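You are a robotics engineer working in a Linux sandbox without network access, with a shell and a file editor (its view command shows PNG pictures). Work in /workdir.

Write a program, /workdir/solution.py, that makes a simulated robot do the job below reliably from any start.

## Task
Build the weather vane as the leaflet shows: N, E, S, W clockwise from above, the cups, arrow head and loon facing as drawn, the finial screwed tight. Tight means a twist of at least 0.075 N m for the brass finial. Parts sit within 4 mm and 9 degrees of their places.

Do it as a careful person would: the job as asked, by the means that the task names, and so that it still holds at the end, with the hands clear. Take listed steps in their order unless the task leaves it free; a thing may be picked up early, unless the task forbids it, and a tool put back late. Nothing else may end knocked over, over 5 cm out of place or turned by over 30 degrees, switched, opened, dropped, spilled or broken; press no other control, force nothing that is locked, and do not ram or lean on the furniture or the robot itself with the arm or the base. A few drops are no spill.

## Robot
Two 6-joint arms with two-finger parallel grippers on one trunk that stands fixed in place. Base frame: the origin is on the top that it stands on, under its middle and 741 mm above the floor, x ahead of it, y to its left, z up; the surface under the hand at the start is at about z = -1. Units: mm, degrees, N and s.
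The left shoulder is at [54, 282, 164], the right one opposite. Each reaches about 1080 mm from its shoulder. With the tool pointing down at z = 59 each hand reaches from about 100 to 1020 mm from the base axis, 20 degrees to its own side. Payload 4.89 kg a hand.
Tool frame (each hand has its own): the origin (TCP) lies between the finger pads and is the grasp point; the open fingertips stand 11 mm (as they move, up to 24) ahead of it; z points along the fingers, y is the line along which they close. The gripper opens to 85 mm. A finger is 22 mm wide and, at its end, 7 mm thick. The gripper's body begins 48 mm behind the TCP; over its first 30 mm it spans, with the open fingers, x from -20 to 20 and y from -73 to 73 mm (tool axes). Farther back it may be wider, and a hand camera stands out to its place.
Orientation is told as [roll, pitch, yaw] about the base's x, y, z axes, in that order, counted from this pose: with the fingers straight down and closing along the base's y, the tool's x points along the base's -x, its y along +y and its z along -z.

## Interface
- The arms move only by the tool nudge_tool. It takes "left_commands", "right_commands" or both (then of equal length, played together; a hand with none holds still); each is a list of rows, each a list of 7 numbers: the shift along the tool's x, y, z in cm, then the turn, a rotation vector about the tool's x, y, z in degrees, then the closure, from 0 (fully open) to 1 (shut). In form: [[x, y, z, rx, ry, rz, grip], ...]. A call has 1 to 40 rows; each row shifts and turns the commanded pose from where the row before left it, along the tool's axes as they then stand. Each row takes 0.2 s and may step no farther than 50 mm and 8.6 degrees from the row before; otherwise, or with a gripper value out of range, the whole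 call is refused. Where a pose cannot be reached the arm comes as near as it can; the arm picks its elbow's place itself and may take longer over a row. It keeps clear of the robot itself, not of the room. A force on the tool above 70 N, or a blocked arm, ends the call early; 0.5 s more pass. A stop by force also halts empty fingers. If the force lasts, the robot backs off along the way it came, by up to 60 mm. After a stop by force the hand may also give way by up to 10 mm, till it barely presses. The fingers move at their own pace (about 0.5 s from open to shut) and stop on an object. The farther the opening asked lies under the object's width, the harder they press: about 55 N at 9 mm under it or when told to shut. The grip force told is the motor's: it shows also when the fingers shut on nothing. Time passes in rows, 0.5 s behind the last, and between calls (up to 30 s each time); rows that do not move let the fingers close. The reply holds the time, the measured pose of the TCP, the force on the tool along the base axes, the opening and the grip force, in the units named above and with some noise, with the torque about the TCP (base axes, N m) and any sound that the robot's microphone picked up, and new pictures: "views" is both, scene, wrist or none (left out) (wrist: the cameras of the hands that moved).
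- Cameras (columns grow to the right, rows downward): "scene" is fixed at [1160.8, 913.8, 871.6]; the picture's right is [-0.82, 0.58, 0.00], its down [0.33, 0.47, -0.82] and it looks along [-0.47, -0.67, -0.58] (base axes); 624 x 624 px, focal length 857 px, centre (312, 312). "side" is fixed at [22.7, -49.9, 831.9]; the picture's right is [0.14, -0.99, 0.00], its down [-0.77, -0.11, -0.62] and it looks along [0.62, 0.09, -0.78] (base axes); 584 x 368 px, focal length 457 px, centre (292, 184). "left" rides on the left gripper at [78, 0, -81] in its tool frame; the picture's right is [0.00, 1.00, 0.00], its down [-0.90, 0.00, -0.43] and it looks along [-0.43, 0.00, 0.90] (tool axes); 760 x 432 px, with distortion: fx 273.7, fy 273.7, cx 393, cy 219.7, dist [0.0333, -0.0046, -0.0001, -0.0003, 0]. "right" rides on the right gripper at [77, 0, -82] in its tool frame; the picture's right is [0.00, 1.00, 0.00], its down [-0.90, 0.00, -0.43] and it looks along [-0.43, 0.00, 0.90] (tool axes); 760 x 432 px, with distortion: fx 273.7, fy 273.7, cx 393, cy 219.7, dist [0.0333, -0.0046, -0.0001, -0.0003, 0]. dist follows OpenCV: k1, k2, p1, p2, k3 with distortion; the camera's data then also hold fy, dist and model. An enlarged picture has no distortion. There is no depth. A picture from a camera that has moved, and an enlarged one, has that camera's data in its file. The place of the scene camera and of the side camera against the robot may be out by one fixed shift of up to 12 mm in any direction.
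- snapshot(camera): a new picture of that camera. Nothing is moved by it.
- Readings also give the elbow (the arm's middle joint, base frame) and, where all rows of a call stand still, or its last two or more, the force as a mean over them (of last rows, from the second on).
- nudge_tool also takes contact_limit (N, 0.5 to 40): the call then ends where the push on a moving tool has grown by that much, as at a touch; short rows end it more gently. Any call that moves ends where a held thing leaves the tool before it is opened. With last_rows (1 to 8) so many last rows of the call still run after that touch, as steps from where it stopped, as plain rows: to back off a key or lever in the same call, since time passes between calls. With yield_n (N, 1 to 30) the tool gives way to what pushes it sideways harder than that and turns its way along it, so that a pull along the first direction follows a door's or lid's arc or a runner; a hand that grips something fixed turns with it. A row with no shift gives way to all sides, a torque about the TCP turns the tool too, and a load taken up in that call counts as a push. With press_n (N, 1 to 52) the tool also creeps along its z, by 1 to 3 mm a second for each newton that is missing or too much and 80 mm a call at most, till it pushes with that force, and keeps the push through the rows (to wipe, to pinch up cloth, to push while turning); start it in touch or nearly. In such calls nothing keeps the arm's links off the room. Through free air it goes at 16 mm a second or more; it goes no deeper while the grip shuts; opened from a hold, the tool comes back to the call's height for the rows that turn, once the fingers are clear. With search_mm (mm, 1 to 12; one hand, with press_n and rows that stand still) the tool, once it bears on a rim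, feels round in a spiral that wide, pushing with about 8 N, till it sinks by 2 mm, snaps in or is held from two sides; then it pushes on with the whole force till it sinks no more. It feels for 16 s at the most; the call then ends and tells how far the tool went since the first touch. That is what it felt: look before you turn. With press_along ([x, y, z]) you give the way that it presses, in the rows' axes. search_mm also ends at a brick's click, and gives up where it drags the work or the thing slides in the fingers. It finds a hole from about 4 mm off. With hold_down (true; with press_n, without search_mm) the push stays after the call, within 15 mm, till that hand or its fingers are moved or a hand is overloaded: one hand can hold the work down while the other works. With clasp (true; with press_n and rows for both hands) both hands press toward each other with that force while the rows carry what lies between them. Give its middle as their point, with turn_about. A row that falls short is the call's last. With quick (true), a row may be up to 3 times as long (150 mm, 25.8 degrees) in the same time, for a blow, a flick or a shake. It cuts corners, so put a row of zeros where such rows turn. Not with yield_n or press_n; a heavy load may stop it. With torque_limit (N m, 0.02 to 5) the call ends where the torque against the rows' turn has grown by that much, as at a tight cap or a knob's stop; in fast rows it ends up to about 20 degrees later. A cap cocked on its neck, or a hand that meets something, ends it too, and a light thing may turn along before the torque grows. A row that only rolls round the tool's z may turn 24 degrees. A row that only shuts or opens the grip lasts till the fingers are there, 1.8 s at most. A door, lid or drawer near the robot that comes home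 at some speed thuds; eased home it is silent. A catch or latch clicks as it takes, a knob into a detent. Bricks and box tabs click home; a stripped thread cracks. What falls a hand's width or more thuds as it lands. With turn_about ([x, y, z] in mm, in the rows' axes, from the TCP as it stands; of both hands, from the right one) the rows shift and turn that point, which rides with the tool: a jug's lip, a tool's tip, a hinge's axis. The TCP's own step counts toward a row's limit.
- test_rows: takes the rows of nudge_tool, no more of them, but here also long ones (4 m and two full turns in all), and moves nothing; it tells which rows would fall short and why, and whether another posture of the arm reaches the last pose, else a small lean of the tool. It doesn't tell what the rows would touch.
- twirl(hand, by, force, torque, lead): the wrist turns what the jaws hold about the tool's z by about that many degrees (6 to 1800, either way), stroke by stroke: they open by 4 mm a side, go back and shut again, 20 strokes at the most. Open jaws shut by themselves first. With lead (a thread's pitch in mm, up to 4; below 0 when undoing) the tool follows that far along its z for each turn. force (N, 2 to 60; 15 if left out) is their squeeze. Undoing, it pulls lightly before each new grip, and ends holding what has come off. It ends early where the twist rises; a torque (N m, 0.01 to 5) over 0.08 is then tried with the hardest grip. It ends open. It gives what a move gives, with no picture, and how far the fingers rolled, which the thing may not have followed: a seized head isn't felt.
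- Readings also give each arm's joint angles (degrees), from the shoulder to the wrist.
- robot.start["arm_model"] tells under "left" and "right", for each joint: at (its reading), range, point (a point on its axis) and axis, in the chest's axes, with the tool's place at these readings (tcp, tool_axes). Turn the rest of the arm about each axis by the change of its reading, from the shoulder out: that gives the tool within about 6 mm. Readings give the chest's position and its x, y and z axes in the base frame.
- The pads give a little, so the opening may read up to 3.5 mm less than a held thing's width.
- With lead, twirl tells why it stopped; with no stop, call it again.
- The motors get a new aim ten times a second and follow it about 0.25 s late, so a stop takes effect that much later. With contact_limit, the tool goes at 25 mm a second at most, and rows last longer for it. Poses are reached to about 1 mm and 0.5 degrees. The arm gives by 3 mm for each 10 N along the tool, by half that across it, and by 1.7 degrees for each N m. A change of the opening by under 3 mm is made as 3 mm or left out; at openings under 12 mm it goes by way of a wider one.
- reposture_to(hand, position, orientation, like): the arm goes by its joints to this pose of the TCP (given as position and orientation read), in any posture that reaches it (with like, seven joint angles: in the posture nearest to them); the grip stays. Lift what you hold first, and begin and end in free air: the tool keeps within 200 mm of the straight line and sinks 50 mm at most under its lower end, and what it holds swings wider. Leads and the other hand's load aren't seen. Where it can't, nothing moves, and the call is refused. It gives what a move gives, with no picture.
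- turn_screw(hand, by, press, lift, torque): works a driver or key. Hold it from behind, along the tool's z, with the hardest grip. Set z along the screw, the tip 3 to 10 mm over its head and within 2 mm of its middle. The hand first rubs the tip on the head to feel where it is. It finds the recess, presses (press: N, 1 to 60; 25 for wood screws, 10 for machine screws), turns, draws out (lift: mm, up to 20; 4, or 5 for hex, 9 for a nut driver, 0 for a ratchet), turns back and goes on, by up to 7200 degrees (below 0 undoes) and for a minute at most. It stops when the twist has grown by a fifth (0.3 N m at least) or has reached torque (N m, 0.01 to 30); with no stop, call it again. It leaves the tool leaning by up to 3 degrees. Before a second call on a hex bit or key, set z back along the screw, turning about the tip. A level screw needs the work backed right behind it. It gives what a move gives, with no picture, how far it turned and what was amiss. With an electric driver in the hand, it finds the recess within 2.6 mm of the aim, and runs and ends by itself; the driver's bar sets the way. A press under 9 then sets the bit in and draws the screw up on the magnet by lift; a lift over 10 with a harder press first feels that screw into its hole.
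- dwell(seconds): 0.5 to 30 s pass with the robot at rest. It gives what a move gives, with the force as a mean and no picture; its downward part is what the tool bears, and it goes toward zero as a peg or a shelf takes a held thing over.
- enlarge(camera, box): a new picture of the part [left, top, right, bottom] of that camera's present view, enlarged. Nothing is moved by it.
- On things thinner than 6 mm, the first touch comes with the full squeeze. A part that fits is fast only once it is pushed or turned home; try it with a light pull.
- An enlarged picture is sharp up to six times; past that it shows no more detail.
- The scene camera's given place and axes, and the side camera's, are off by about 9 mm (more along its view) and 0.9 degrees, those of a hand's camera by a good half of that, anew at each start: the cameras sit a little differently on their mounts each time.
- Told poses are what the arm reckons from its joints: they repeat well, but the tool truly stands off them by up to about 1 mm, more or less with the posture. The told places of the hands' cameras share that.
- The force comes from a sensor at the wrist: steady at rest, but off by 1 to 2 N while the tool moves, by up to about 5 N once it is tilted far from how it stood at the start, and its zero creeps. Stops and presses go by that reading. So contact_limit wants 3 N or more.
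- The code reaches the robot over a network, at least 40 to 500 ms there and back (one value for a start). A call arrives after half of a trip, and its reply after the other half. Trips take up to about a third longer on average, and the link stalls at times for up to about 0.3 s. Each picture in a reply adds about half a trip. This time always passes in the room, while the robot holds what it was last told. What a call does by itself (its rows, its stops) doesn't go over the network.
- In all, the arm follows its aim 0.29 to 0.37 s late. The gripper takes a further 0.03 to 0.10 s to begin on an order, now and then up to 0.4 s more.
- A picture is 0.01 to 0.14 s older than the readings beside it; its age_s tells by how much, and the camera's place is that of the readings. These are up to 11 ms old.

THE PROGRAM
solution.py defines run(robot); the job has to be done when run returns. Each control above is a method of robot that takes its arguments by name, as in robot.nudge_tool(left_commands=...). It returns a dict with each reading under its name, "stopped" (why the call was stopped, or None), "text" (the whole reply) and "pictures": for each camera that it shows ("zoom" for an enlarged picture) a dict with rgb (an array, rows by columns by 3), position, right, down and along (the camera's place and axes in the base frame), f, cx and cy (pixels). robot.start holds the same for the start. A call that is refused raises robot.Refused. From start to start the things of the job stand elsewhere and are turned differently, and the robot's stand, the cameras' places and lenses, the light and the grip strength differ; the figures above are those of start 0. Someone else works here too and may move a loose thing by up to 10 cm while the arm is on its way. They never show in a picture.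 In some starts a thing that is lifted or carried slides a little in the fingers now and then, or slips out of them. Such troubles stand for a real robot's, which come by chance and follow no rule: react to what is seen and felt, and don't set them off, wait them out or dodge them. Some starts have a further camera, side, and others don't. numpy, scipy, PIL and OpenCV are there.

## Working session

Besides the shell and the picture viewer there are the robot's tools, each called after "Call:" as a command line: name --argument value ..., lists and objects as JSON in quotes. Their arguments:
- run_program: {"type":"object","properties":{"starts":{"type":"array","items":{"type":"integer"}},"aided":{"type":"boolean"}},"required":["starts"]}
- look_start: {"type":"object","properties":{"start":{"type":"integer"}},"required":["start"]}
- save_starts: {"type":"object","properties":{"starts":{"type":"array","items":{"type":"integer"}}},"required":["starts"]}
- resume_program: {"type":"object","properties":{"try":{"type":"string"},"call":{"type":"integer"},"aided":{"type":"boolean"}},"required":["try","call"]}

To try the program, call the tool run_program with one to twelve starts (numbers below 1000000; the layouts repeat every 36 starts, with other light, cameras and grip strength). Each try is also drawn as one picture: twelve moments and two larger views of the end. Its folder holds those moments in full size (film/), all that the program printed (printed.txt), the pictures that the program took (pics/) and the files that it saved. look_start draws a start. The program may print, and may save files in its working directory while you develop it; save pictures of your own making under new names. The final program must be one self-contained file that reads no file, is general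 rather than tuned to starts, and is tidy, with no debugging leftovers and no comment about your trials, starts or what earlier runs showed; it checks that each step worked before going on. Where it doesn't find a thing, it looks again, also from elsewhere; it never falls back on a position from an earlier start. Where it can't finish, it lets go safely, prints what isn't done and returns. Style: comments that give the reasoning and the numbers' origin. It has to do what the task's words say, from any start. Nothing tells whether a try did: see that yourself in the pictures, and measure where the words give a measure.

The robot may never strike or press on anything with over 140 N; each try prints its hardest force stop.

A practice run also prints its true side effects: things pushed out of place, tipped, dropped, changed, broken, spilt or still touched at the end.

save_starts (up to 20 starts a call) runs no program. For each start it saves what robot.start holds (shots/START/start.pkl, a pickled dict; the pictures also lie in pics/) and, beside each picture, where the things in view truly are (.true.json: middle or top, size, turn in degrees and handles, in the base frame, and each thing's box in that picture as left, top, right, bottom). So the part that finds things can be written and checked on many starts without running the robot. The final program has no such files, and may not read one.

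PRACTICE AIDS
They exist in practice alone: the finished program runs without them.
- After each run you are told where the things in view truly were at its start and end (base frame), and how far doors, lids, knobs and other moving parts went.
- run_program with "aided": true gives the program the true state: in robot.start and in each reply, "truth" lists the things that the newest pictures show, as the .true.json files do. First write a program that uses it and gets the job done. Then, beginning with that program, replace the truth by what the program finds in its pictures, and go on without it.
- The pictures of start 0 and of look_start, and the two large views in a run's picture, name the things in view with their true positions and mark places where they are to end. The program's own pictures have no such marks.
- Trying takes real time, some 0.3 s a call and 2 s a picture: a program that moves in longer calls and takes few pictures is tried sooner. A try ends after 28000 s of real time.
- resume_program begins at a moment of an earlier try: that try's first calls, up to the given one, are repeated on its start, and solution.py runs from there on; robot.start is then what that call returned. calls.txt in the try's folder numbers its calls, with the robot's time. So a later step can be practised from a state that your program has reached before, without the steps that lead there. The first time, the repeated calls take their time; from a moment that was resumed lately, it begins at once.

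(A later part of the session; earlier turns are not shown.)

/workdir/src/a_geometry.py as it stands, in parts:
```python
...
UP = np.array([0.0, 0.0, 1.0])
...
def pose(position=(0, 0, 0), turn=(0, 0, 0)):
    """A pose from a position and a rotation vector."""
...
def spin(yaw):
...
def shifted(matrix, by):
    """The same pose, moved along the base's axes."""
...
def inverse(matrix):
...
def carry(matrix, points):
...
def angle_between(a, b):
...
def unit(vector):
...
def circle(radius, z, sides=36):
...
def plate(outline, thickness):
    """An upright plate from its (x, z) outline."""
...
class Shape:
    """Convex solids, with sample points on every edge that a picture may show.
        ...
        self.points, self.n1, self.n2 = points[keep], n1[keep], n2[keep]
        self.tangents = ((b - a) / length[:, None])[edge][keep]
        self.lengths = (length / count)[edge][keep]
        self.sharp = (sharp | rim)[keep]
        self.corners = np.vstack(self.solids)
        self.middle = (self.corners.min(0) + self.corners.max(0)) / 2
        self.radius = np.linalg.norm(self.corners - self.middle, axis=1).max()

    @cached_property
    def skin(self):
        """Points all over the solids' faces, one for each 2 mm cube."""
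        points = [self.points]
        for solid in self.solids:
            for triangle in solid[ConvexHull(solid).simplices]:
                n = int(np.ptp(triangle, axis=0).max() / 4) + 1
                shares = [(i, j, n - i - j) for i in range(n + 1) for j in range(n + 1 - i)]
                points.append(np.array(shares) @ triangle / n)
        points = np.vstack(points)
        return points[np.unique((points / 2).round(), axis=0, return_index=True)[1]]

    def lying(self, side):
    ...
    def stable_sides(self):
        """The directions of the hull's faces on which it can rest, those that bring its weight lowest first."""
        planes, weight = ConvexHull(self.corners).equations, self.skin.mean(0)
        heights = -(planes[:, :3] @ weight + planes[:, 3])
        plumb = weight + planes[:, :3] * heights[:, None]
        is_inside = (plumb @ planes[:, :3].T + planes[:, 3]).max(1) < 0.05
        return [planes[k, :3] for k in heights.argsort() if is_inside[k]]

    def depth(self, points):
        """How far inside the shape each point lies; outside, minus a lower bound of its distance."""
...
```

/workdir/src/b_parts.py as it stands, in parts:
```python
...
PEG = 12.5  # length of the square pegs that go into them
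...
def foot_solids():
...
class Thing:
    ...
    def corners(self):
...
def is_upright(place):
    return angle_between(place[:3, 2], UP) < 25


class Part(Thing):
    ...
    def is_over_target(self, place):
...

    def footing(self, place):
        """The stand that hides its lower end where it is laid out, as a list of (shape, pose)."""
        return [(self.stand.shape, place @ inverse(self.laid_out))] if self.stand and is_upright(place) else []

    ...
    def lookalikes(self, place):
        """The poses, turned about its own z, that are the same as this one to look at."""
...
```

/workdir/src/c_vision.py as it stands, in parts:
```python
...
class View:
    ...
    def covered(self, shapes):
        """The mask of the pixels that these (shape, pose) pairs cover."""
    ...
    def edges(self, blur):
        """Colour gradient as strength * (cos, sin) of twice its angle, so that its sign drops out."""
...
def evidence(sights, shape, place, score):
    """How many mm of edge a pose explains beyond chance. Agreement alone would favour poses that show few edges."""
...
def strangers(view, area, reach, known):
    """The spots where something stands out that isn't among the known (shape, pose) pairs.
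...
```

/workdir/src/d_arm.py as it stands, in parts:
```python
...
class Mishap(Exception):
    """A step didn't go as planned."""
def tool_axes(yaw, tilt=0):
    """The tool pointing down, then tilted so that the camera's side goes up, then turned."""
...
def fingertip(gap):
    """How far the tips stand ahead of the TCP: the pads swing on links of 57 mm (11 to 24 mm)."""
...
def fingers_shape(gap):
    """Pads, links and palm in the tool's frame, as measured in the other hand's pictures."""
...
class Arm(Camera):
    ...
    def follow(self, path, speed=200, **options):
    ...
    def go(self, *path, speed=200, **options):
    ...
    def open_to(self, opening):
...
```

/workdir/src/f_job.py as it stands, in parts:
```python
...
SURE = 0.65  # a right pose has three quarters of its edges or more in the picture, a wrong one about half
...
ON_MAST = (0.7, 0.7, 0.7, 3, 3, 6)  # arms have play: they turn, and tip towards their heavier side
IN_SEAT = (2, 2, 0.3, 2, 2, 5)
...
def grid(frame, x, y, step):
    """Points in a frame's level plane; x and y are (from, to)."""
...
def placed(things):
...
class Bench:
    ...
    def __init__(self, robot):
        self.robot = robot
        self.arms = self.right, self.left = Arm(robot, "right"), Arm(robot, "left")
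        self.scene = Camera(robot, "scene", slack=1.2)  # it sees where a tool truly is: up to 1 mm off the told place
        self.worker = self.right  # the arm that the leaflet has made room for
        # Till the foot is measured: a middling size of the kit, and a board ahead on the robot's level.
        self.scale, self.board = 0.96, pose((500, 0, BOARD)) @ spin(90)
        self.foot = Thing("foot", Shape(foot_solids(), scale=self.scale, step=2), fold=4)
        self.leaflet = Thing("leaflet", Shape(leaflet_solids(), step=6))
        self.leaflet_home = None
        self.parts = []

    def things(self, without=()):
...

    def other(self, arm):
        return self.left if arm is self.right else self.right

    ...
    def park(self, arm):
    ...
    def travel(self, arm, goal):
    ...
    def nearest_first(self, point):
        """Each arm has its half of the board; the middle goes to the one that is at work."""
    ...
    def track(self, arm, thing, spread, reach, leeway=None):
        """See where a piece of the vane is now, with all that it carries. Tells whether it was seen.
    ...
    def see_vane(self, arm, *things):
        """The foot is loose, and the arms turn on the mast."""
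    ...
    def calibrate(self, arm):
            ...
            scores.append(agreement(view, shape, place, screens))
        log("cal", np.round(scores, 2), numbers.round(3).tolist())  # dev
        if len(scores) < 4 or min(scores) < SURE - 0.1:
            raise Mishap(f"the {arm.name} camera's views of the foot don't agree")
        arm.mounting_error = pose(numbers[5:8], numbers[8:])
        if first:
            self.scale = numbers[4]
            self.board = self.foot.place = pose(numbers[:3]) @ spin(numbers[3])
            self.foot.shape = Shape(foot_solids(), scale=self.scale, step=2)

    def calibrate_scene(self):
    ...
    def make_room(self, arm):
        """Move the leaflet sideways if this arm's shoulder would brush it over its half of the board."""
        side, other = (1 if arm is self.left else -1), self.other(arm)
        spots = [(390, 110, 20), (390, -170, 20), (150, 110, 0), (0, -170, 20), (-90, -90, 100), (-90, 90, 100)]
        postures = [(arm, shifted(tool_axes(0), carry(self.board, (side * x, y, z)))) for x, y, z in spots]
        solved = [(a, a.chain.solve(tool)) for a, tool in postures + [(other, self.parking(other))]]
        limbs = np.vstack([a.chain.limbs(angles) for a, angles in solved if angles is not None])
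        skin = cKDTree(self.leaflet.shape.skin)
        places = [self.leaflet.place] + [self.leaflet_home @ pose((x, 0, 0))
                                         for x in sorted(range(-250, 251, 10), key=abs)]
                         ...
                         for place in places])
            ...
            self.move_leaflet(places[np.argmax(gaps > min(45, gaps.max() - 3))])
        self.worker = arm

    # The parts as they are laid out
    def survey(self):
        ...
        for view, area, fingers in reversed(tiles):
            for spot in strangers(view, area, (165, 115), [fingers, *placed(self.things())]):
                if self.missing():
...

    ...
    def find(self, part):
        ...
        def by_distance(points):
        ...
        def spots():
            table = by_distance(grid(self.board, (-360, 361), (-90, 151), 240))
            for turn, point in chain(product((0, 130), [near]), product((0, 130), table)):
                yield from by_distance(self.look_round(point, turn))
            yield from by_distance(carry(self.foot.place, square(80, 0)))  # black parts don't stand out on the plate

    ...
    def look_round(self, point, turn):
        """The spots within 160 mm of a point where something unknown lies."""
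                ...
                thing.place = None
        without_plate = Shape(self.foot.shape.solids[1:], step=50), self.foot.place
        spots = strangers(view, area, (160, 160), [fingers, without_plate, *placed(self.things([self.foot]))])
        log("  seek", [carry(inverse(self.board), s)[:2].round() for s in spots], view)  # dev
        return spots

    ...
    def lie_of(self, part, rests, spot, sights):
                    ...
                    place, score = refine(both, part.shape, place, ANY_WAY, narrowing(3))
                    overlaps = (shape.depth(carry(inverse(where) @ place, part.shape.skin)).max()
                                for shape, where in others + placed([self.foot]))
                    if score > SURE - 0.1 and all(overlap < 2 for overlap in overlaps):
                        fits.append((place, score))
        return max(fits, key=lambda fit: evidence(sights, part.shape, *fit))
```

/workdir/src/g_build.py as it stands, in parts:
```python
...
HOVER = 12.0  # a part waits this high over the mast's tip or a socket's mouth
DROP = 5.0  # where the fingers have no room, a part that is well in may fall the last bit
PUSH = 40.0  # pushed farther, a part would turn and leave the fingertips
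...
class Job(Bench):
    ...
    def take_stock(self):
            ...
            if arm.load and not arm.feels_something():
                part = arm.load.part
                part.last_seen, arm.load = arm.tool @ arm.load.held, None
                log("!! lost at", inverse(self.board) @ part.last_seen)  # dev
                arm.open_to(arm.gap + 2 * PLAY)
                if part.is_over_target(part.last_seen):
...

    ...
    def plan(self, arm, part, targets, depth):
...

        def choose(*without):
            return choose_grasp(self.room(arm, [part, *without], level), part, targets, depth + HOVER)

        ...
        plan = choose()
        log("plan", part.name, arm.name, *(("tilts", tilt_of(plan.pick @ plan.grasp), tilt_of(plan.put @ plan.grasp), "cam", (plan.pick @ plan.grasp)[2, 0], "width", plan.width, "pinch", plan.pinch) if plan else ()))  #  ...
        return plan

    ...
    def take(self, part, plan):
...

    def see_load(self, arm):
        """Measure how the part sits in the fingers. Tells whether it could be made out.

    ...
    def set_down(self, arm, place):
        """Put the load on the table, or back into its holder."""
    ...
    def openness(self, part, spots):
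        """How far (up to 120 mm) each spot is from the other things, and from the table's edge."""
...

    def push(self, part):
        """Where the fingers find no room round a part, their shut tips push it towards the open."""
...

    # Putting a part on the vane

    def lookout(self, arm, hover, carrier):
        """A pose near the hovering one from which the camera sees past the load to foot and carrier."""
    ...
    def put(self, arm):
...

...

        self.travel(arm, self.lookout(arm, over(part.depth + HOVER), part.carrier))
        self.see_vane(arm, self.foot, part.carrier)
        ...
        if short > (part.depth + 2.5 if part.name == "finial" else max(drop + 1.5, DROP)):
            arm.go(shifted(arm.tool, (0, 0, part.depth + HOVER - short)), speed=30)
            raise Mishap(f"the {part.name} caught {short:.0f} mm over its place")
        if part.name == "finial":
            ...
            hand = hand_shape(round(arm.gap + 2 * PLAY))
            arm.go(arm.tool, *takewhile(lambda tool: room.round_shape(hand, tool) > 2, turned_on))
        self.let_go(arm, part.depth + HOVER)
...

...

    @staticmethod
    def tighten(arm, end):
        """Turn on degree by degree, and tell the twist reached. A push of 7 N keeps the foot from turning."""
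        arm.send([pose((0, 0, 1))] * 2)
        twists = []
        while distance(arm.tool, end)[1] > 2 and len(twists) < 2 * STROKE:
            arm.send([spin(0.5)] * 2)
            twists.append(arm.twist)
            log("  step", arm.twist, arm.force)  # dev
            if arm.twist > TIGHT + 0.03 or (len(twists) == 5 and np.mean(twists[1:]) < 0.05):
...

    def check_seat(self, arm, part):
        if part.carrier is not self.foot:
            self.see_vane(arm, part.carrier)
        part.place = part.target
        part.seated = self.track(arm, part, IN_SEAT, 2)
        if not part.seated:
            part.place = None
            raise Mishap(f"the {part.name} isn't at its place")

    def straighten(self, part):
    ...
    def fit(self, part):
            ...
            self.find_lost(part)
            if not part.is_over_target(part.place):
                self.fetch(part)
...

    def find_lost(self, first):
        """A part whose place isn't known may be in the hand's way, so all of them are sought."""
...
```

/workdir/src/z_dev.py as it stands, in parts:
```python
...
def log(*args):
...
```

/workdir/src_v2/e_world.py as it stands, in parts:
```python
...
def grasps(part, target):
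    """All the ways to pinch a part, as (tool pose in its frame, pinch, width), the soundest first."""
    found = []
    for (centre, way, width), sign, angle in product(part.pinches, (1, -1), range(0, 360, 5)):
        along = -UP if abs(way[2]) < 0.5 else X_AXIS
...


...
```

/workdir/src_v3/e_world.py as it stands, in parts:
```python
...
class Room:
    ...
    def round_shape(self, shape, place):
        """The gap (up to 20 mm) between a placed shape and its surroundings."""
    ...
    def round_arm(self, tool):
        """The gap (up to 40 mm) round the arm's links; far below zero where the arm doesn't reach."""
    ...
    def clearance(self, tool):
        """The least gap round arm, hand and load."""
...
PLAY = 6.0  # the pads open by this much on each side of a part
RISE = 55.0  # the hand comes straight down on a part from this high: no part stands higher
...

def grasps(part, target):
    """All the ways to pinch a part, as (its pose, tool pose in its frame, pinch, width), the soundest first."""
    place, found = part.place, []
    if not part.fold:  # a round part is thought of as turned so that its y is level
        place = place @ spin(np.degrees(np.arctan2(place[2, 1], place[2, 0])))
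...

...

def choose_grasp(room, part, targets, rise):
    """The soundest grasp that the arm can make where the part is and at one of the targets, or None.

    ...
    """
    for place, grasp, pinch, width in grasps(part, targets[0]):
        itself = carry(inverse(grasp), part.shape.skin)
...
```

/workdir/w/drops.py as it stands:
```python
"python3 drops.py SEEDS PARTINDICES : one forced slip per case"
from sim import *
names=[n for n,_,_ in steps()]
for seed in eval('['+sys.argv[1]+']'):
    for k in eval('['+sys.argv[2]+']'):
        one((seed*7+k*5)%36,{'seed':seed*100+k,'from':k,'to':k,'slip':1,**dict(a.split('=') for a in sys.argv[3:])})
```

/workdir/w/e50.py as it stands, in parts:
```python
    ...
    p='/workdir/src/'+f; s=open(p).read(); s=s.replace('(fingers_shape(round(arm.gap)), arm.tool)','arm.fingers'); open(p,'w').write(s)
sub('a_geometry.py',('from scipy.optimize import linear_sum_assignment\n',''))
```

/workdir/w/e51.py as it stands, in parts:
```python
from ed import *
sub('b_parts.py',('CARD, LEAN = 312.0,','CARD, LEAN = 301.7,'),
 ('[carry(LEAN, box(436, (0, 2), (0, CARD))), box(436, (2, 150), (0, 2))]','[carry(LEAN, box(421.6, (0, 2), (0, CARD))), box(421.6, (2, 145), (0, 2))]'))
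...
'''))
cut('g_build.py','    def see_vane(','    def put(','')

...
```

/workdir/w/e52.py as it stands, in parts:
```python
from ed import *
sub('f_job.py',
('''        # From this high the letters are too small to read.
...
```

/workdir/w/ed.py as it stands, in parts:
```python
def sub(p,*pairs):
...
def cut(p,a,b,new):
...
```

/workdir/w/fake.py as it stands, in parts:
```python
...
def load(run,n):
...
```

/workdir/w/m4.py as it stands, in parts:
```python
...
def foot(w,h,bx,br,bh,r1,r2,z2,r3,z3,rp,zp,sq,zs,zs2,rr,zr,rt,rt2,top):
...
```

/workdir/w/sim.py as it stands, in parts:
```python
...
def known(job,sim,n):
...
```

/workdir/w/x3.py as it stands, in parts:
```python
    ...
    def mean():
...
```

```bash
cd /workdir/w && cat > e53.py <<'EOF'
from ed import *
sub('b_parts.py',('''    def footing(self, place):''','''    def is_home(self, place):
        """Whether it sits straight and is down; the finial has its thread still to go."""
        return (self.is_over_target(place) and angle_between(place[:3, 2], self.target[:3, 2]) < 7
                and (place - self.target)[2, 3] < 3 + self.depth * (self.name == "finial"))

    def footing(self, place):'''),
('return angle_between(place[:3, 2], UP) < 25','return angle_between(place[:3, 2], UP) < 35'))
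sub('e_world.py',
('def grasps(part, target):','def grasps(part, place, target):'),
('    place, found = part.place, []\n','    found = []\n'),
('''def choose_grasp(room, part, targets, rise):
    """The soundest grasp that the arm can make where the part is and at one of the targets, or None.''','''def choose_grasp(room, part, start, targets, rise):
    """The soundest grasp that the arm can make with the part at the start and at one of the targets, or None.'''),
('grasps(part, targets[0]):','grasps(part, start, targets[0]):'))
sub('f_job.py',
('''            table = by_distance(grid(self.board, (-360, 361), (-90, 151), 240))
            for turn, point in chain(product((0, 130), [near]), product((0, 130), table)):
                yield from by_distance(self.look_round(point, turn))
''','''            if part.last_seen is not None and part.carrier.place is not None and part.is_over_target(part.last_seen):
                yield (part.target @ inverse(part.laid_out))[:3, 3]
            for turn in (0, 130):
                yield from by_distance(self.look_round(near, turn))
            if part.stand and part.stand.place is not None:
                yield part.stand.place[:3, 3]
            for turn, point in product((0, 130), by_distance(grid(self.board, (-360, 361), (-90, 151), 240))):
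                yield from by_distance(self.look_round(point, turn))
'''),
('''        without_plate = Shape(self.foot.shape.solids[1:], step=50), self.foot.place
        spots = strangers(view, area, (160, 160), [fingers, without_plate, *placed(self.things([self.foot]))])
''','''        spots = strangers(view, area, (160, 160), [fingers, *self.known()])
'''),
('[fingers, *placed(self.things())]):','[fingers, *self.known()]):'),
('''    def other(self, arm):''','''    def known(self):
        """All that a lost part can't be, as (shape, pose) pairs. It may well lie on the foot's plate."""
        return [(self.mast, self.foot.place), *placed(self.things([self.foot]))]

    def other(self, arm):'''),
('        self.leaflet_home = None\n','        self.mast = self.leaflet_home = None\n'),
('''            self.foot.shape = Shape(foot_solids(), scale=self.scale, step=2)
''','''            self.foot.shape, self.mast = (Shape(foot_solids()[skip:], scale=self.scale, step=2) for skip in (0, 1))
'''),
('''                    overlaps = (shape.depth(carry(inverse(where) @ place, part.shape.skin)).max()
                                for shape, where in others + placed([self.foot]))
                    if score > SURE - 0.1 and all(overlap < 2 for overlap in overlaps):
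''','''                    if score > SURE - 0.1 and self.is_plausible(part, place, sights):
'''),
('''        return max(fits, key=lambda fit: evidence(sights, part.shape, *fit))
''','''        return max(fits, key=lambda fit: evidence(sights, part.shape, *fit))

    def is_plausible(self, part, place, sights):
        """A part rests on something, isn't inside anything, and shows more than other things' edges."""
        if part.carrier.place is not None and part.is_over_target(place):
            return True
        skin = carry(place, part.shape.skin)
        depths = {thing: thing.shape.depth(carry(inverse(thing.place), skin)).max() for thing in self.things()}
        masks = [(view.covered([(part.shape, place)]), view.covered(self.known())) for view, _ in sights]
        return ((skin[:, 2].min() < self.board[2, 3] + 3 or max(depths.values()) > -3)
                and all(depth < 2 or thing.name == "stand" for thing, depth in depths.items())
                and any((own > known).sum() > 0.35 * own.sum() for own, known in masks))
'''))
sub('g_build.py',
('part, targets, depth + HOVER)','part, part.place, targets, depth + HOVER)'),
('''        part.last_seen, arm.load = arm.tool @ arm.load.held, None
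        arm.open_to(arm.gap + 2 * PLAY)
        back''','''        part.place = part.last_seen = arm.tool @ arm.load.held
        arm.load = None
        arm.open_to(arm.gap + 2 * PLAY)
        back'''),
('''        part = arm.load.part
        self.travel(arm, shifted(place @''','''        part = arm.load.part
        self.draw_off(arm)
        self.travel(arm, shifted(place @'''),
('''    def see_load(self, arm):''','''    @staticmethod
    def draw_off(arm):
        """A load that is on the mast, or in its socket, has to go straight up before it goes anywhere else."""
        part, place = arm.load.part, arm.tool @ arm.load.held
        way = (part.target - place)[2, 3] + part.depth + HOVER
        if part.is_over_target(place) and way > 2:
            arm.go(shifted(arm.tool, way * UP), contact_limit=12)

    def see_load(self, arm):'''),
('''        self.travel(arm, self.lookout(''','''        self.draw_off(arm)
        self.travel(arm, self.lookout('''),
('''            arm.go(shifted(arm.tool, (0, 0, part.depth + HOVER - short)), speed=30)
''',''),
('lambda tool: room.round_shape(hand, tool) > 2, turned_on))','lambda tool: min(room.round_shape(hand, tool), room.round_arm(tool)) > 2,\n                                        turned_on))'),
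('''        if part.carrier is not self.foot:
            self.see_vane(arm, part.carrier)
        part.place = part.target
        part.seated = self.track(arm, part, IN_SEAT, 2)
        if not part.seated:
            part.place = None
            raise Mishap(f"the {part.name} isn't at its place")
''','''        part.seated = True  # so that it goes along with the arm that carries it
        if part.carrier is not self.foot:
            self.see_vane(arm, part.carrier)
        has_arms = part.carrier is self.foot and part.fold
        if not self.track(arm, part, *((ON_MAST, 4, 0) if has_arms else (IN_SEAT, 2))):
            part.place = None
        if part.place is None or not part.is_home(part.place):
            part.seated = False
            raise Mishap(f"the {part.name} isn't at its place")
'''),
('if not part.is_over_target(part.place):','if not part.is_home(part.place):'),
('tries=8','tries=10'))
cut('g_build.py','    def push(self, part):','    # Putting a part on the vane','''    def push(self, arm, part):
        """Where the fingers find no room round a part, their shut tips push it towards the open. Tells if they could."""
        centre, level = carry(part.place, part.shape.skin.mean(0)), part.corners[:, 2].min()
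        ways, fingers = circle(PUSH, 0, 24), fingers_shape(0)
        arm.open_to(0)
        room, others = self.room(arm, (), level - 2), self.room(arm, [part], -100)
        needed = min(others.round_shape(part.shape, part.place), 3) - 1
        for way in ways[np.argsort(-self.openness(part, centre + ways))]:
            if any(others.round_shape(part.shape, shifted(part.place, way * k / 8)) < needed for k in range(1, 9)):
                continue
            for tilt, yaw in product((0, 30, 45, 60), range(90, 450, 30)):
                tool = tool_axes(np.degrees(np.arctan2(way[1], way[0])) + yaw, tilt)
                lowest = carry(tool, fingers.corners)[:, 2].min()
                tool[:3, 3] = *(centre - tool[:3, 2] * fingertip(0))[:2], level + 2 - lowest
                behind = (shifted(tool, -away * unit(way)) for away in np.arange(10, part.shape.radius + 25, 2))
                start = next((tool for tool in behind if room.round_shape(fingers, tool) > 3), None)
                if (start is not None and all(room.clearance(shifted(start, z * UP)) > 3 for z in (0, 15, 30, RISE))
                        and all(others.clearance(shifted(start, way * k / 4)) > 3 for k in range(1, 5))):
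                    log("push", part.name, carry(inverse(self.board), centre + way)[:2], tilt, yaw)  # dev
                    self.travel(arm, shifted(start, RISE * UP))
                    part.place, part.last_seen = None, shifted(part.place, way)
                    if not arm.follow([start], contact_limit=5):
                        arm.follow([shifted(start, way)], speed=15, contact_limit=6)
                        arm.go(start, speed=50)
                    arm.go(shifted(start, RISE * UP))
                    return True
        return False

    def shift(self, arm, part):
        """Lay a part anew: on its stand, else in the open and so that it can be taken on. Tells if it could."""
        spots = grid(self.board, (-320, 321), (-130, 101), 20)
        spot = spots[np.argmax(self.openness(part, spots) - np.linalg.norm(spots - part.middle, axis=1) / 8)]
        goals, stands = [(part.lookalikes(shifted(part.target, DROP * UP)), part.depth - DROP)], []
        if part.stand and part.stand.place is not None:
            stands.append([part.stand.place @ spin(yaw) @ part.laid_out for yaw in range(0, 360, 90)])
            goals.insert(0, (stands[0], PEG))
        room = self.room(arm, [part])

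        def leads_on(place):
            return any(choose_grasp(room, part, place, targets, depth + HOVER) for targets, depth in goals)

        def in_the_open():
            for rest in part.rests[bool(part.stand and part.fold):][:4]:  # an ornament isn't left on its peg's tip
                places = [pose(spot) @ spin(yaw) @ rest for yaw in range(0, 360, 45)]
                if self.plan(arm, part, places, PEG):
                    yield from ([place] for place in places if leads_on(place))

        for targets in chain(stands, in_the_open()):
            plan = self.plan(arm, part, targets, PEG)
            if plan:
                self.take(part, plan)
                self.set_down(arm, plan.put)
                return True
        return False

    def take_for_target(self, arm, part):
        for drop in (0, DROP):
            target = shifted(part.target, drop * UP)
            plan = self.plan(arm, part, part.lookalikes(target), part.depth - drop)
            if plan:
                turn = inverse(target) @ plan.put
                plan.grasp, plan.pick = turn @ plan.grasp, plan.pick @ inverse(turn)
                self.take(part, plan)
                return True
        return False

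    def fetch(self, part):
        """Take it so that it can be brought to its place; one that lies badly is moved or turned first."""
        for _ in range(4):
            for arm in self.nearest_first(part.middle):
                self.make_room(arm)
                if self.take_for_target(arm, part):
                    return
                if self.shift(arm, part) or self.push(arm, part):
                    break
            else:
                break
            self.find_lost(part)
        part.place = None
        raise Mishap(f"there is no way to bring the {part.name} to its place")

''')
cut('g_build.py','''
        def choose(*without):''','        log("plan"','''        plan = choose_grasp(self.room(arm, [part], level), part, part.place, targets, depth + HOVER)
''')
sub('f_job.py',('''        self.worker = arm
''','''        self.park(other)
        self.worker = arm
'''))
EOF
python3 e53.py && ( (python3 drops.py 2 10,13; python3 drops.py 5 '*range(18)') > /tmp/a.txt 2>&1 & (python3 drops.py 4 17;python3 drops.py 6 '*range(18)') > /tmp/b.txt 2>&1; wait; sh show.sh /tmp/a.txt /tmp/b.txt)
```

```text
== 28_210 FAIL ['cup'] calls 31 t 46 cpu 4
   slip cup h 62.19 (363.3 10.3 8.3 |-96.3 0.0 -6.1)
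    spots = strangers(view, area, (160, 160), [fingers, *self.known()])
  File "/workdir/src/c_vision.py", line 251, in strangers
    hidden = cv2.remap(view.covered(known), columns, rows, cv2.INTER_NEAREST, borderValue=1)
                       ~~~~~~~~~~~~^^^^^^^
  File "/workdir/src/c_vision.py", line 39, in covered
    for solid in shape.solids:
                 ^^^^^^^^^^^^
AttributeError: 'NoneType' object has no attribute 'solids'
== 7_213 FAIL ['ring'] calls 29 t 43 cpu 5
   slip, fell back ring
    spots = strangers(view, area, (160, 160), [fingers, *self.known()])
  File "/workdir/src/c_vision.py", line 251, in strangers
    hidden = cv2.remap(view.covered(known), columns, rows, cv2.INTER_NEAREST, borderValue=1)
                       ~~~~~~~~~~~~^^^^^^^
  File "/workdir/src/c_vision.py", line 39, in covered
    for solid in shape.solids:
                 ^^^^^^^^^^^^
AttributeError: 'NoneType' object has no attribute 'solids'
== 35_500 FAIL ['skirt'] calls 15 t 21 cpu 6
   slip skirt h 99.45 (-211.6 -60.9 0.0 |0.0 0.0 70.8)
    spots = strangers(view, area, (160, 160), [fingers, *self.known()])
  File "/workdir/src/c_vision.py", line 251, in strangers
    hidden = cv2.remap(view.covered(known), columns, rows, cv2.INTER_NEAREST, borderValue=1)
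                       ~~~~~~~~~~~~^^^^^^^
  File "/workdir/src/c_vision.py", line 39, in covered
    for solid in shape.solids:
                 ^^^^^^^^^^^^
AttributeError: 'NoneType' object has no attribute 'solids'
== 4_501 FAIL ['large ball'] calls 29 t 40 cpu 7
   slip large ball h 86.03 (-211.9 -132.9 0.0 |0.0 0.0 -150.1)
    spots = strangers(view, area, (160, 160), [fingers, *self.known()])
  File "/workdir/src/c_vision.py", line 251, in strangers
    hidden = cv2.remap(view.covered(known), columns, rows, cv2.INTER_NEAREST, borderValue=1)
                       ~~~~~~~~~~~~^^^^^^^
  File "/workdir/src/c_vision.py", line 39, in covered
    for solid in shape.solids:
                 ^^^^^^^^^^^^
AttributeError: 'NoneType' object has no attribute 'solids'
== 9_502 FAIL ['cross'] calls 15 t 21 cpu 3
   slip cross h 237.86 (-226.1 -8.1 0.0 |0.0 0.0 17.1)
    spots = strangers(view, area, (160, 160), [fingers, *self.known()])
  File "/workdir/src/c_vision.py", line 251, in strangers
    hidden = cv2.remap(view.covered(known), columns, rows, cv2.INTER_NEAREST, borderValue=1)
                       ~~~~~~~~~~~~^^^^^^^
  File "/workdir/src/c_vision.py", line 39, in covered
    for solid in shape.solids:
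                 ^^^^^^^^^^^^
AttributeError: 'NoneType' object has no attribute 'solids'
== 14_503 FAIL ['N'] calls 15 t 21 cpu 3
   slip N h 167.61 (-44.0 104.3 11.9 |0.0 0.0 -9.4)
    spots = strangers(view, area, (160, 160), [fingers, *self.known()])
  File "/workdir/src/c_vision.py", line 251, in strangers
    hidden = cv2.remap(view.covered(known), columns, rows, cv2.INTER_NEAREST, borderValue=1)
                       ~~~~~~~~~~~~^^^^^^^
  File "/workdir/src/c_vision.py", line 39, in covered
    for solid in shape.solids:
                 ^^^^^^^^^^^^
AttributeError: 'NoneType' object has no attribute 'solids'
== 19_504 FAIL ['E'] calls 16 t 22 cpu 3
   slip E h 48.87 (-315.2 -62.3 8.0 |97.9 0.0 -40.1)
    spots = strangers(view, area, (160, 160), [fingers, *self.known()])
  File "/workdir/src/c_vision.py", line 251, in strangers
    hidden = cv2.remap(view.covered(known), columns, rows, cv2.INTER_NEAREST, borderValue=1)
                       ~~~~~~~~~~~~^^^^^^^
  File "/workdir/src/c_vision.py", line 39, in covered
    for solid in shape.solids:
                 ^^^^^^^^^^^^
AttributeError: 'NoneType' object has no attribute 'solids'
== 24_505 FAIL ['S'] calls 27 t 39 cpu 3
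   slip S h 43.77 (-349.1 13.5 12.1 |0.0 0.0 1.1)
    spots = strangers(view, area, (160, 160), [fingers, *self.known()])
  File "/workdir/src/c_vision.py", line 251, in strangers
    hidden = cv2.remap(view.covered(known), columns, rows, cv2.INTER_NEAREST, borderValue=1)
                       ~~~~~~~~~~~~^^^^^^^
  File "/workdir/src/c_vision.py", line 39, in covered
    for solid in shape.solids:
                 ^^^^^^^^^^^^
AttributeError: 'NoneType' object has no attribute 'solids'
== 29_506 FAIL ['W'] calls 13 t 20 cpu 2
   slip, fell back W
    spots = strangers(view, area, (160, 160), [fingers, *self.known()])
  File "/workdir/src/c_vision.py", line 251, in strangers
    hidden = cv2.remap(view.covered(known), columns, rows, cv2.INTER_NEAREST, borderValue=1)
                       ~~~~~~~~~~~~^^^^^^^
  File "/workdir/src/c_vision.py", line 39, in covered
    for solid in shape.solids:
                 ^^^^^^^^^^^^
AttributeError: 'NoneType' object has no attribute 'solids'
== 34_507 FAIL ['sleeve'] calls 13 t 18 cpu 4
   slip sleeve h 30.00 (-277.4 -42.1 0.0 |0.0 0.0 144.3)
    spots = strangers(view, area, (160, 160), [fingers, *self.known()])
  File "/workdir/src/c_vision.py", line 251, in strangers
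    hidden = cv2.remap(view.covered(known), columns, rows, cv2.INTER_NEAREST, borderValue=1)
                       ~~~~~~~~~~~~^^^^^^^
  File "/workdir/src/c_vision.py", line 39, in covered
    for solid in shape.solids:
                 ^^^^^^^^^^^^
AttributeError: 'NoneType' object has no attribute 'solids'
== 3_508 FAIL ['rotor'] calls 31 t 42 cpu 4
   slip rotor h 130.34 (157.7 55.0 0.0 |0.0 0.0 -11.9)
    spots = strangers(view, area, (160, 160), [fingers, *self.known()])
  File "/workdir/src/c_vision.py", line 251, in strangers
    hidden = cv2.remap(view.covered(known), columns, rows, cv2.INTER_NEAREST, borderValue=1)
                       ~~~~~~~~~~~~^^^^^^^
  File "/workdir/src/c_vision.py", line 39, in covered
    for solid in shape.solids:
                 ^^^^^^^^^^^^
AttributeError: 'NoneType' object has no attribute 'solids'
== 8_509 FAIL ['cup'] calls 31 t 44 cpu 3
   slip cup h 59.13 (338.6 15.1 12.1 |0.0 0.0 165.7)
    spots = strangers(view, area, (160, 160), [fingers, *self.known()])
  File "/workdir/src/c_vision.py", line 251, in strangers
    hidden = cv2.remap(view.covered(known), columns, rows, cv2.INTER_NEAREST, borderValue=1)
                       ~~~~~~~~~~~~^^^^^^^
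  File "/workdir/src/c_vision.py", line 39, in covered
    for solid in shape.solids:
                 ^^^^^^^^^^^^
AttributeError: 'NoneType' object has no attribute 'solids'
== 13_510 FAIL ['cup'] calls 31 t 45 cpu 3
   slip cup h 61.63 (352.0 16.2 8.2 |-96.3 0.0 85.7)
    spots = strangers(view, area, (160, 160), [fingers, *self.known()])
  File "/workdir/src/c_vision.py", line 251, in strangers
    hidden = cv2.remap(view.covered(known), columns, rows, cv2.INTER_NEAREST, borderValue=1)
                       ~~~~~~~~~~~~^^^^^^^
  File "/workdir/src/c_vision.py", line 39, in covered
    for solid in shape.solids:
                 ^^^^^^^^^^^^
AttributeError: 'NoneType' object has no attribute 'solids'
== 18_511 FAIL ['cup'] calls 31 t 44 cpu 6
   slip cup h 86.26 (357.4 -84.0 12.0 |0.0 0.0 -5.2)
    spots = strangers(view, area, (160, 160), [fingers, *self.known()])
  File "/workdir/src/c_vision.py", line 251, in strangers
    hidden = cv2.remap(view.covered(known), columns, rows, cv2.INTER_NEAREST, borderValue=1)
                       ~~~~~~~~~~~~^^^^^^^
  File "/workdir/src/c_vision.py", line 39, in covered
    for solid in shape.solids:
                 ^^^^^^^^^^^^
AttributeError: 'NoneType' object has no attribute 'solids'
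== 23_512 FAIL ['small ball'] calls 31 t 44 cpu 4
   slip small ball h 64.80 (170.5 -14.6 0.0 |0.0 0.0 -148.0)
    spots = strangers(view, area, (160, 160), [fingers, *self.known()])
  File "/workdir/src/c_vision.py", line 251, in strangers
    hidden = cv2.remap(view.covered(known), columns, rows, cv2.INTER_NEAREST, borderValue=1)
                       ~~~~~~~~~~~~^^^^^^^
  File "/workdir/src/c_vision.py", line 39, in covered
    for solid in shape.solids:
                 ^^^^^^^^^^^^
AttributeError: 'NoneType' object has no attribute 'solids'
== 28_513 FAIL ['ring'] calls 31 t 44 cpu 6
   slip ring h 78.12 (228.8 -63.6 0.0 |0.0 0.0 68.6)
    spots = strangers(view, area, (160, 160), [fingers, *self.known()])
  File "/workdir/src/c_vision.py", line 251, in strangers
    hidden = cv2.remap(view.covered(known), columns, rows, cv2.INTER_NEAREST, borderValue=1)
                       ~~~~~~~~~~~~^^^^^^^
  File "/workdir/src/c_vision.py", line 39, in covered
    for solid in shape.solids:
                 ^^^^^^^^^^^^
AttributeError: 'NoneType' object has no attribute 'solids'
== 33_514 FAIL ['bar'] calls 15 t 24 cpu 5
   slip bar h 72.00 (-23.0 -104.9 0.0 |0.0 0.0 -37.9)
    spots = strangers(view, area, (160, 160), [fingers, *self.known()])
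  File "/workdir/src/c_vision.py", line 251, in strangers
    hidden = cv2.remap(view.covered(known), columns, rows, cv2.INTER_NEAREST, borderValue=1)
                       ~~~~~~~~~~~~^^^^^^^
  File "/workdir/src/c_vision.py", line 39, in covered
    for solid in shape.solids:
                 ^^^^^^^^^^^^
AttributeError: 'NoneType' object has no attribute 'solids'
== 2_515 FAIL ['loon'] calls 15 t 21 cpu 3
   slip loon h 95.31 (265.4 -110.6 8.6 |-97.7 -2.7 114.8)
    spots = strangers(view, area, (160, 160), [fingers, *self.known()])
  File "/workdir/src/c_vision.py", line 251, in strangers
    hidden = cv2.remap(view.covered(known), columns, rows, cv2.INTER_NEAREST, borderValue=1)
                       ~~~~~~~~~~~~^^^^^^^
  File "/workdir/src/c_vision.py", line 39, in covered
    for solid in shape.solids:
                 ^^^^^^^^^^^^
AttributeError: 'NoneType' object has no attribute 'solids'
== 7_516 FAIL ['arrow'] calls 31 t 47 cpu 4
   slip arrow h 123.80 (107.1 -90.3 8.7 |-101.9 3.2 -83.5)
    spots = strangers(view, area, (160, 160), [fingers, *self.known()])
  File "/workdir/src/c_vision.py", line 251, in strangers
    hidden = cv2.remap(view.covered(known), columns, rows, cv2.INTER_NEAREST, borderValue=1)
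                       ~~~~~~~~~~~~^^^^^^^
  File "/workdir/src/c_vision.py", line 39, in covered
    for solid in shape.solids:
                 ^^^^^^^^^^^^
AttributeError: 'NoneType' object has no attribute 'solids'
== 12_517 FAIL ['finial'] calls 15 t 23 cpu 6
   slip finial h 245.60 (-127.2 -36.1 34.2 |180.0 0.0 25.4)
    spots = strangers(view, area, (160, 160), [fingers, *self.known()])
  File "/workdir/src/c_vision.py", line 251, in strangers
    hidden = cv2.remap(view.covered(known), columns, rows, cv2.INTER_NEAREST, borderValue=1)
                       ~~~~~~~~~~~~^^^^^^^
  File "/workdir/src/c_vision.py", line 39, in covered
    for solid in shape.solids:
                 ^^^^^^^^^^^^
AttributeError: 'NoneType' object has no attribute 'solids'
== 5_417 FAIL ['finial'] calls 15 t 23 cpu 6
   slip finial h 124.00 (-147.2 -47.2 15.3 |-119.3 -31.4 130.7)
    spots = strangers(view, area, (160, 160), [fingers, *self.known()])
  File "/workdir/src/c_vision.py", line 251, in strangers
    hidden = cv2.remap(view.covered(known), columns, rows, cv2.INTER_NEAREST, borderValue=1)
                       ~~~~~~~~~~~~^^^^^^^
  File "/workdir/src/c_vision.py", line 39, in covered
    for solid in shape.solids:
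                 ^^^^^^^^^^^^
AttributeError: 'NoneType' object has no attribute 'solids'
== 6_600 FAIL ['skirt'] calls 13 t 19 cpu 6
   slip skirt h 15.00 (-284.6 -140.3 0.0 |0.0 0.0 -106.1)
    spots = strangers(view, area, (160, 160), [fingers, *self.known()])
  File "/workdir/src/c_vision.py", line 251, in strangers
    hidden = cv2.remap(view.covered(known), columns, rows, cv2.INTER_NEAREST, borderValue=1)
                       ~~~~~~~~~~~~^^^^^^^
  File "/workdir/src/c_vision.py", line 39, in covered
    for solid in shape.solids:
                 ^^^^^^^^^^^^
AttributeError: 'NoneType' object has no attribute 'solids'
== 11_601 FAIL ['large ball'] calls 27 t 37 cpu 6
   slip large ball h 22.50 (-228.2 -154.3 0.0 |0.0 0.0 -120.9)
    spots = strangers(view, area, (160, 160), [fingers, *self.known()])
  File "/workdir/src/c_vision.py", line 251, in strangers
    hidden = cv2.remap(view.covered(known), columns, rows, cv2.INTER_NEAREST, borderValue=1)
                       ~~~~~~~~~~~~^^^^^^^
  File "/workdir/src/c_vision.py", line 39, in covered
    for solid in shape.solids:
                 ^^^^^^^^^^^^
AttributeError: 'NoneType' object has no attribute 'solids'
== 16_602 FAIL ['cross'] calls 15 t 20 cpu 3
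   slip cross h 89.09 (-164.9 3.6 0.0 |0.0 0.0 7.6)
    spots = strangers(view, area, (160, 160), [fingers, *self.known()])
  File "/workdir/src/c_vision.py", line 251, in strangers
    hidden = cv2.remap(view.covered(known), columns, rows, cv2.INTER_NEAREST, borderValue=1)
                       ~~~~~~~~~~~~^^^^^^^
  File "/workdir/src/c_vision.py", line 39, in covered
    for solid in shape.solids:
                 ^^^^^^^^^^^^
AttributeError: 'NoneType' object has no attribute 'solids'
== 21_603 FAIL ['N'] calls 16 t 23 cpu 2
   slip N h 48.60 (-333.7 -103.6 12.0 |0.0 0.0 133.1)
    spots = strangers(view, area, (160, 160), [fingers, *self.known()])
  File "/workdir/src/c_vision.py", line 251, in strangers
    hidden = cv2.remap(view.covered(known), columns, rows, cv2.INTER_NEAREST, borderValue=1)
                       ~~~~~~~~~~~~^^^^^^^
  File "/workdir/src/c_vision.py", line 39, in covered
    for solid in shape.solids:
                 ^^^^^^^^^^^^
AttributeError: 'NoneType' object has no attribute 'solids'
== 26_604 FAIL ['E'] calls 15 t 22 cpu 4
   slip E h 117.42 (-326.4 7.4 12.5 |0.0 0.0 -170.8)
    spots = strangers(view, area, (160, 160), [fingers, *self.known()])
  File "/workdir/src/c_vision.py", line 251, in strangers
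    hidden = cv2.remap(view.covered(known), columns, rows, cv2.INTER_NEAREST, borderValue=1)
                       ~~~~~~~~~~~~^^^^^^^
  File "/workdir/src/c_vision.py", line 39, in covered
    for solid in shape.solids:
                 ^^^^^^^^^^^^
AttributeError: 'NoneType' object has no attribute 'solids'
== 31_605 FAIL ['S'] calls 15 t 22 cpu 3
   slip S h 81.96 (-277.2 17.8 12.1 |0.0 0.0 114.9)
    spots = strangers(view, area, (160, 160), [fingers, *self.known()])
  File "/workdir/src/c_vision.py", line 251, in strangers
    hidden = cv2.remap(view.covered(known), columns, rows, cv2.INTER_NEAREST, borderValue=1)
                       ~~~~~~~~~~~~^^^^^^^
  File "/workdir/src/c_vision.py", line 39, in covered
    for solid in shape.solids:
                 ^^^^^^^^^^^^
AttributeError: 'NoneType' object has no attribute 'solids'
== 0_606 FAIL ['W'] calls 15 t 21 cpu 2
   slip W h 73.00 (-286.6 -114.8 13.9 |-0.0 86.7 -137.0)
    spots = strangers(view, area, (160, 160), [fingers, *self.known()])
  File "/workdir/src/c_vision.py", line 251, in strangers
    hidden = cv2.remap(view.covered(known), columns, rows, cv2.INTER_NEAREST, borderValue=1)
                       ~~~~~~~~~~~~^^^^^^^
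  File "/workdir/src/c_vision.py", line 39, in covered
    for solid in shape.solids:
                 ^^^^^^^^^^^^
AttributeError: 'NoneType' object has no attribute 'solids'
== 5_607 FAIL ['sleeve'] calls 15 t 20 cpu 4
   slip sleeve h 81.81 (-223.9 -103.6 0.0 |0.0 0.0 -128.2)
    spots = strangers(view, area, (160, 160), [fingers, *self.known()])
  File "/workdir/src/c_vision.py", line 251, in strangers
    hidden = cv2.remap(view.covered(known), columns, rows, cv2.INTER_NEAREST, borderValue=1)
                       ~~~~~~~~~~~~^^^^^^^
  File "/workdir/src/c_vision.py", line 39, in covered
    for solid in shape.solids:
                 ^^^^^^^^^^^^
AttributeError: 'NoneType' object has no attribute 'solids'
== 10_608 FAIL ['rotor'] calls 31 t 41 cpu 3
   slip rotor h 43.69 (152.8 39.7 0.0 |0.0 0.0 -5.6)
    spots = strangers(view, area, (160, 160), [fingers, *self.known()])
  File "/workdir/src/c_vision.py", line 251, in strangers
    hidden = cv2.remap(view.covered(known), columns, rows, cv2.INTER_NEAREST, borderValue=1)
                       ~~~~~~~~~~~~^^^^^^^
  File "/workdir/src/c_vision.py", line 39, in covered
    for solid in shape.solids:
                 ^^^^^^^^^^^^
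AttributeError: 'NoneType' object has no attribute 'solids'
== 15_609 FAIL ['cup'] calls 31 t 47 cpu 4
   slip cup h 185.98 (115.7 -112.4 7.8 |76.8 0.0 178.6)
    spots = strangers(view, area, (160, 160), [fingers, *self.known()])
  File "/workdir/src/c_vision.py", line 251, in strangers
    hidden = cv2.remap(view.covered(known), columns, rows, cv2.INTER_NEAREST, borderValue=1)
                       ~~~~~~~~~~~~^^^^^^^
  File "/workdir/src/c_vision.py", line 39, in covered
    for solid in shape.solids:
                 ^^^^^^^^^^^^
AttributeError: 'NoneType' object has no attribute 'solids'
== 20_610 FAIL ['cup'] calls 31 t 44 cpu 4
   slip cup h 61.36 (341.3 0.1 7.5 |76.8 0.0 -132.5)
    spots = strangers(view, area, (160, 160), [fingers, *self.known()])
  File "/workdir/src/c_vision.py", line 251, in strangers
    hidden = cv2.remap(view.covered(known), columns, rows, cv2.INTER_NEAREST, borderValue=1)
                       ~~~~~~~~~~~~^^^^^^^
  File "/workdir/src/c_vision.py", line 39, in covered
    for solid in shape.solids:
                 ^^^^^^^^^^^^
AttributeError: 'NoneType' object has no attribute 'solids'
== 25_611 FAIL ['cup'] calls 31 t 47 cpu 6
   slip cup h 114.93 (358.5 -29.3 8.1 |-96.3 0.0 96.0)
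    spots = strangers(view, area, (160, 160), [fingers, *self.known()])
  File "/workdir/src/c_vision.py", line 251, in strangers
    hidden = cv2.remap(view.covered(known), columns, rows, cv2.INTER_NEAREST, borderValue=1)
                       ~~~~~~~~~~~~^^^^^^^
  File "/workdir/src/c_vision.py", line 39, in covered
    for solid in shape.solids:
                 ^^^^^^^^^^^^
AttributeError: 'NoneType' object has no attribute 'solids'
== 30_612 FAIL ['small ball'] calls 31 t 40 cpu 4
   slip small ball h 42.28 (193.2 -12.2 24.1 |-175.7 40.7 -51.9)
    spots = strangers(view, area, (160, 160), [fingers, *self.known()])
  File "/workdir/src/c_vision.py", line 251, in strangers
    hidden = cv2.remap(view.covered(known), columns, rows, cv2.INTER_NEAREST, borderValue=1)
                       ~~~~~~~~~~~~^^^^^^^
  File "/workdir/src/c_vision.py", line 39, in covered
    for solid in shape.solids:
                 ^^^^^^^^^^^^
AttributeError: 'NoneType' object has no attribute 'solids'
== 35_613 FAIL ['ring'] calls 31 t 45 cpu 5
   slip ring h 200.14 (155.4 -83.7 10.2 |-90.0 -75.0 120.5)
    spots = strangers(view, area, (160, 160), [fingers, *self.known()])
  File "/workdir/src/c_vision.py", line 251, in strangers
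    hidden = cv2.remap(view.covered(known), columns, rows, cv2.INTER_NEAREST, borderValue=1)
                       ~~~~~~~~~~~~^^^^^^^
  File "/workdir/src/c_vision.py", line 39, in covered
    for solid in shape.solids:
                 ^^^^^^^^^^^^
AttributeError: 'NoneType' object has no attribute 'solids'
== 4_614 FAIL ['bar'] calls 27 t 42 cpu 3
   slip bar h 30.00 (-43.0 -131.1 0.0 |0.0 0.0 -0.5)
    spots = strangers(view, area, (160, 160), [fingers, *self.known()])
  File "/workdir/src/c_vision.py", line 251, in strangers
    hidden = cv2.remap(view.covered(known), columns, rows, cv2.INTER_NEAREST, borderValue=1)
                       ~~~~~~~~~~~~^^^^^^^
  File "/workdir/src/c_vision.py", line 39, in covered
    for solid in shape.solids:
                 ^^^^^^^^^^^^
AttributeError: 'NoneType' object has no attribute 'solids'
== 9_615 FAIL ['loon'] calls 31 t 44 cpu 3
   slip loon h 51.15 (288.4 -120.5 8.6 |-97.7 -2.7 129.0)
    spots = strangers(view, area, (160, 160), [fingers, *self.known()])
  File "/workdir/src/c_vision.py", line 251, in strangers
    hidden = cv2.remap(view.covered(known), columns, rows, cv2.INTER_NEAREST, borderValue=1)
                       ~~~~~~~~~~~~^^^^^^^
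  File "/workdir/src/c_vision.py", line 39, in covered
    for solid in shape.solids:
                 ^^^^^^^^^^^^
AttributeError: 'NoneType' object has no attribute 'solids'
== 14_616 OK calls 40 t 54 cpu 5
== 19_617 FAIL ['finial'] calls 15 t 24 cpu 6
   slip finial h 244.00 (-228.4 -146.3 33.2 |180.0 0.0 99.5)
    spots = strangers(view, area, (160, 160), [fingers, *self.known()])
  File "/workdir/src/c_vision.py", line 251, in strangers
    hidden = cv2.remap(view.covered(known), columns, rows, cv2.INTER_NEAREST, borderValue=1)
                       ~~~~~~~~~~~~^^^^^^^
  File "/workdir/src/c_vision.py", line 39, in covered
    for solid in shape.solids:
                 ^^^^^^^^^^^^
AttributeError: 'NoneType' object has no attribute 'solids'
```

```bash
cd /workdir/w && cat > e54.py <<'EOF'
from ed import *
sub('f_job.py',
('        self.mast = self.leaflet_home = None\n','        self.leaflet_home = None\n'),
('''            self.foot.shape, self.mast = (Shape(foot_solids()[skip:], scale=self.scale, step=2) for skip in (0, 1))
''','''            self.foot.shape = Shape(foot_solids(), scale=self.scale, step=2)
'''),
('''    def known(self):''','''    @cached_property
    def mast(self):
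        return Shape(self.foot.shape.solids[1:])

    def known(self):'''))
sub('a_geometry.py',('''which it can rest, those that bring its weight lowest first."""''','''which it is likely to rest: those that bring its weight low."""'''),
('if is_inside[k]]','if is_inside[k] and heights[k] < 2 * heights.min()]'))
EOF
python3 e54.py; cat > show.sh <<'EOF'
cat "$@" | grep -v "finial is tight\|held thing left\|^Stopped\|~~^\|^ *^^" | uniq -c | sed 's/^ *1 //; s/Trying again, since/>/; s#/tmp/sim/##' | cut -c1-130 | awk '/^==/{printf "\n%s",$0;next}{sub(/^ +/,"");printf " ; %s",$0}' | cut -c1-420 | awk '/Error/{if(n++>1)next}1'; echo
EOF
( (python3 drops.py 2 10,13; python3 drops.py 5 '*range(18)') > /tmp/a.txt 2>&1 & (python3 drops.py 4 17;python3 drops.py 6 '*range(18)') > /tmp/b.txt 2>&1; wait; sh show.sh /tmp/a.txt /tmp/b.txt)
```

```text
Still running in the background as job /tmp/bash_jobs.1000/119c965f1748 (pid 3434).
```

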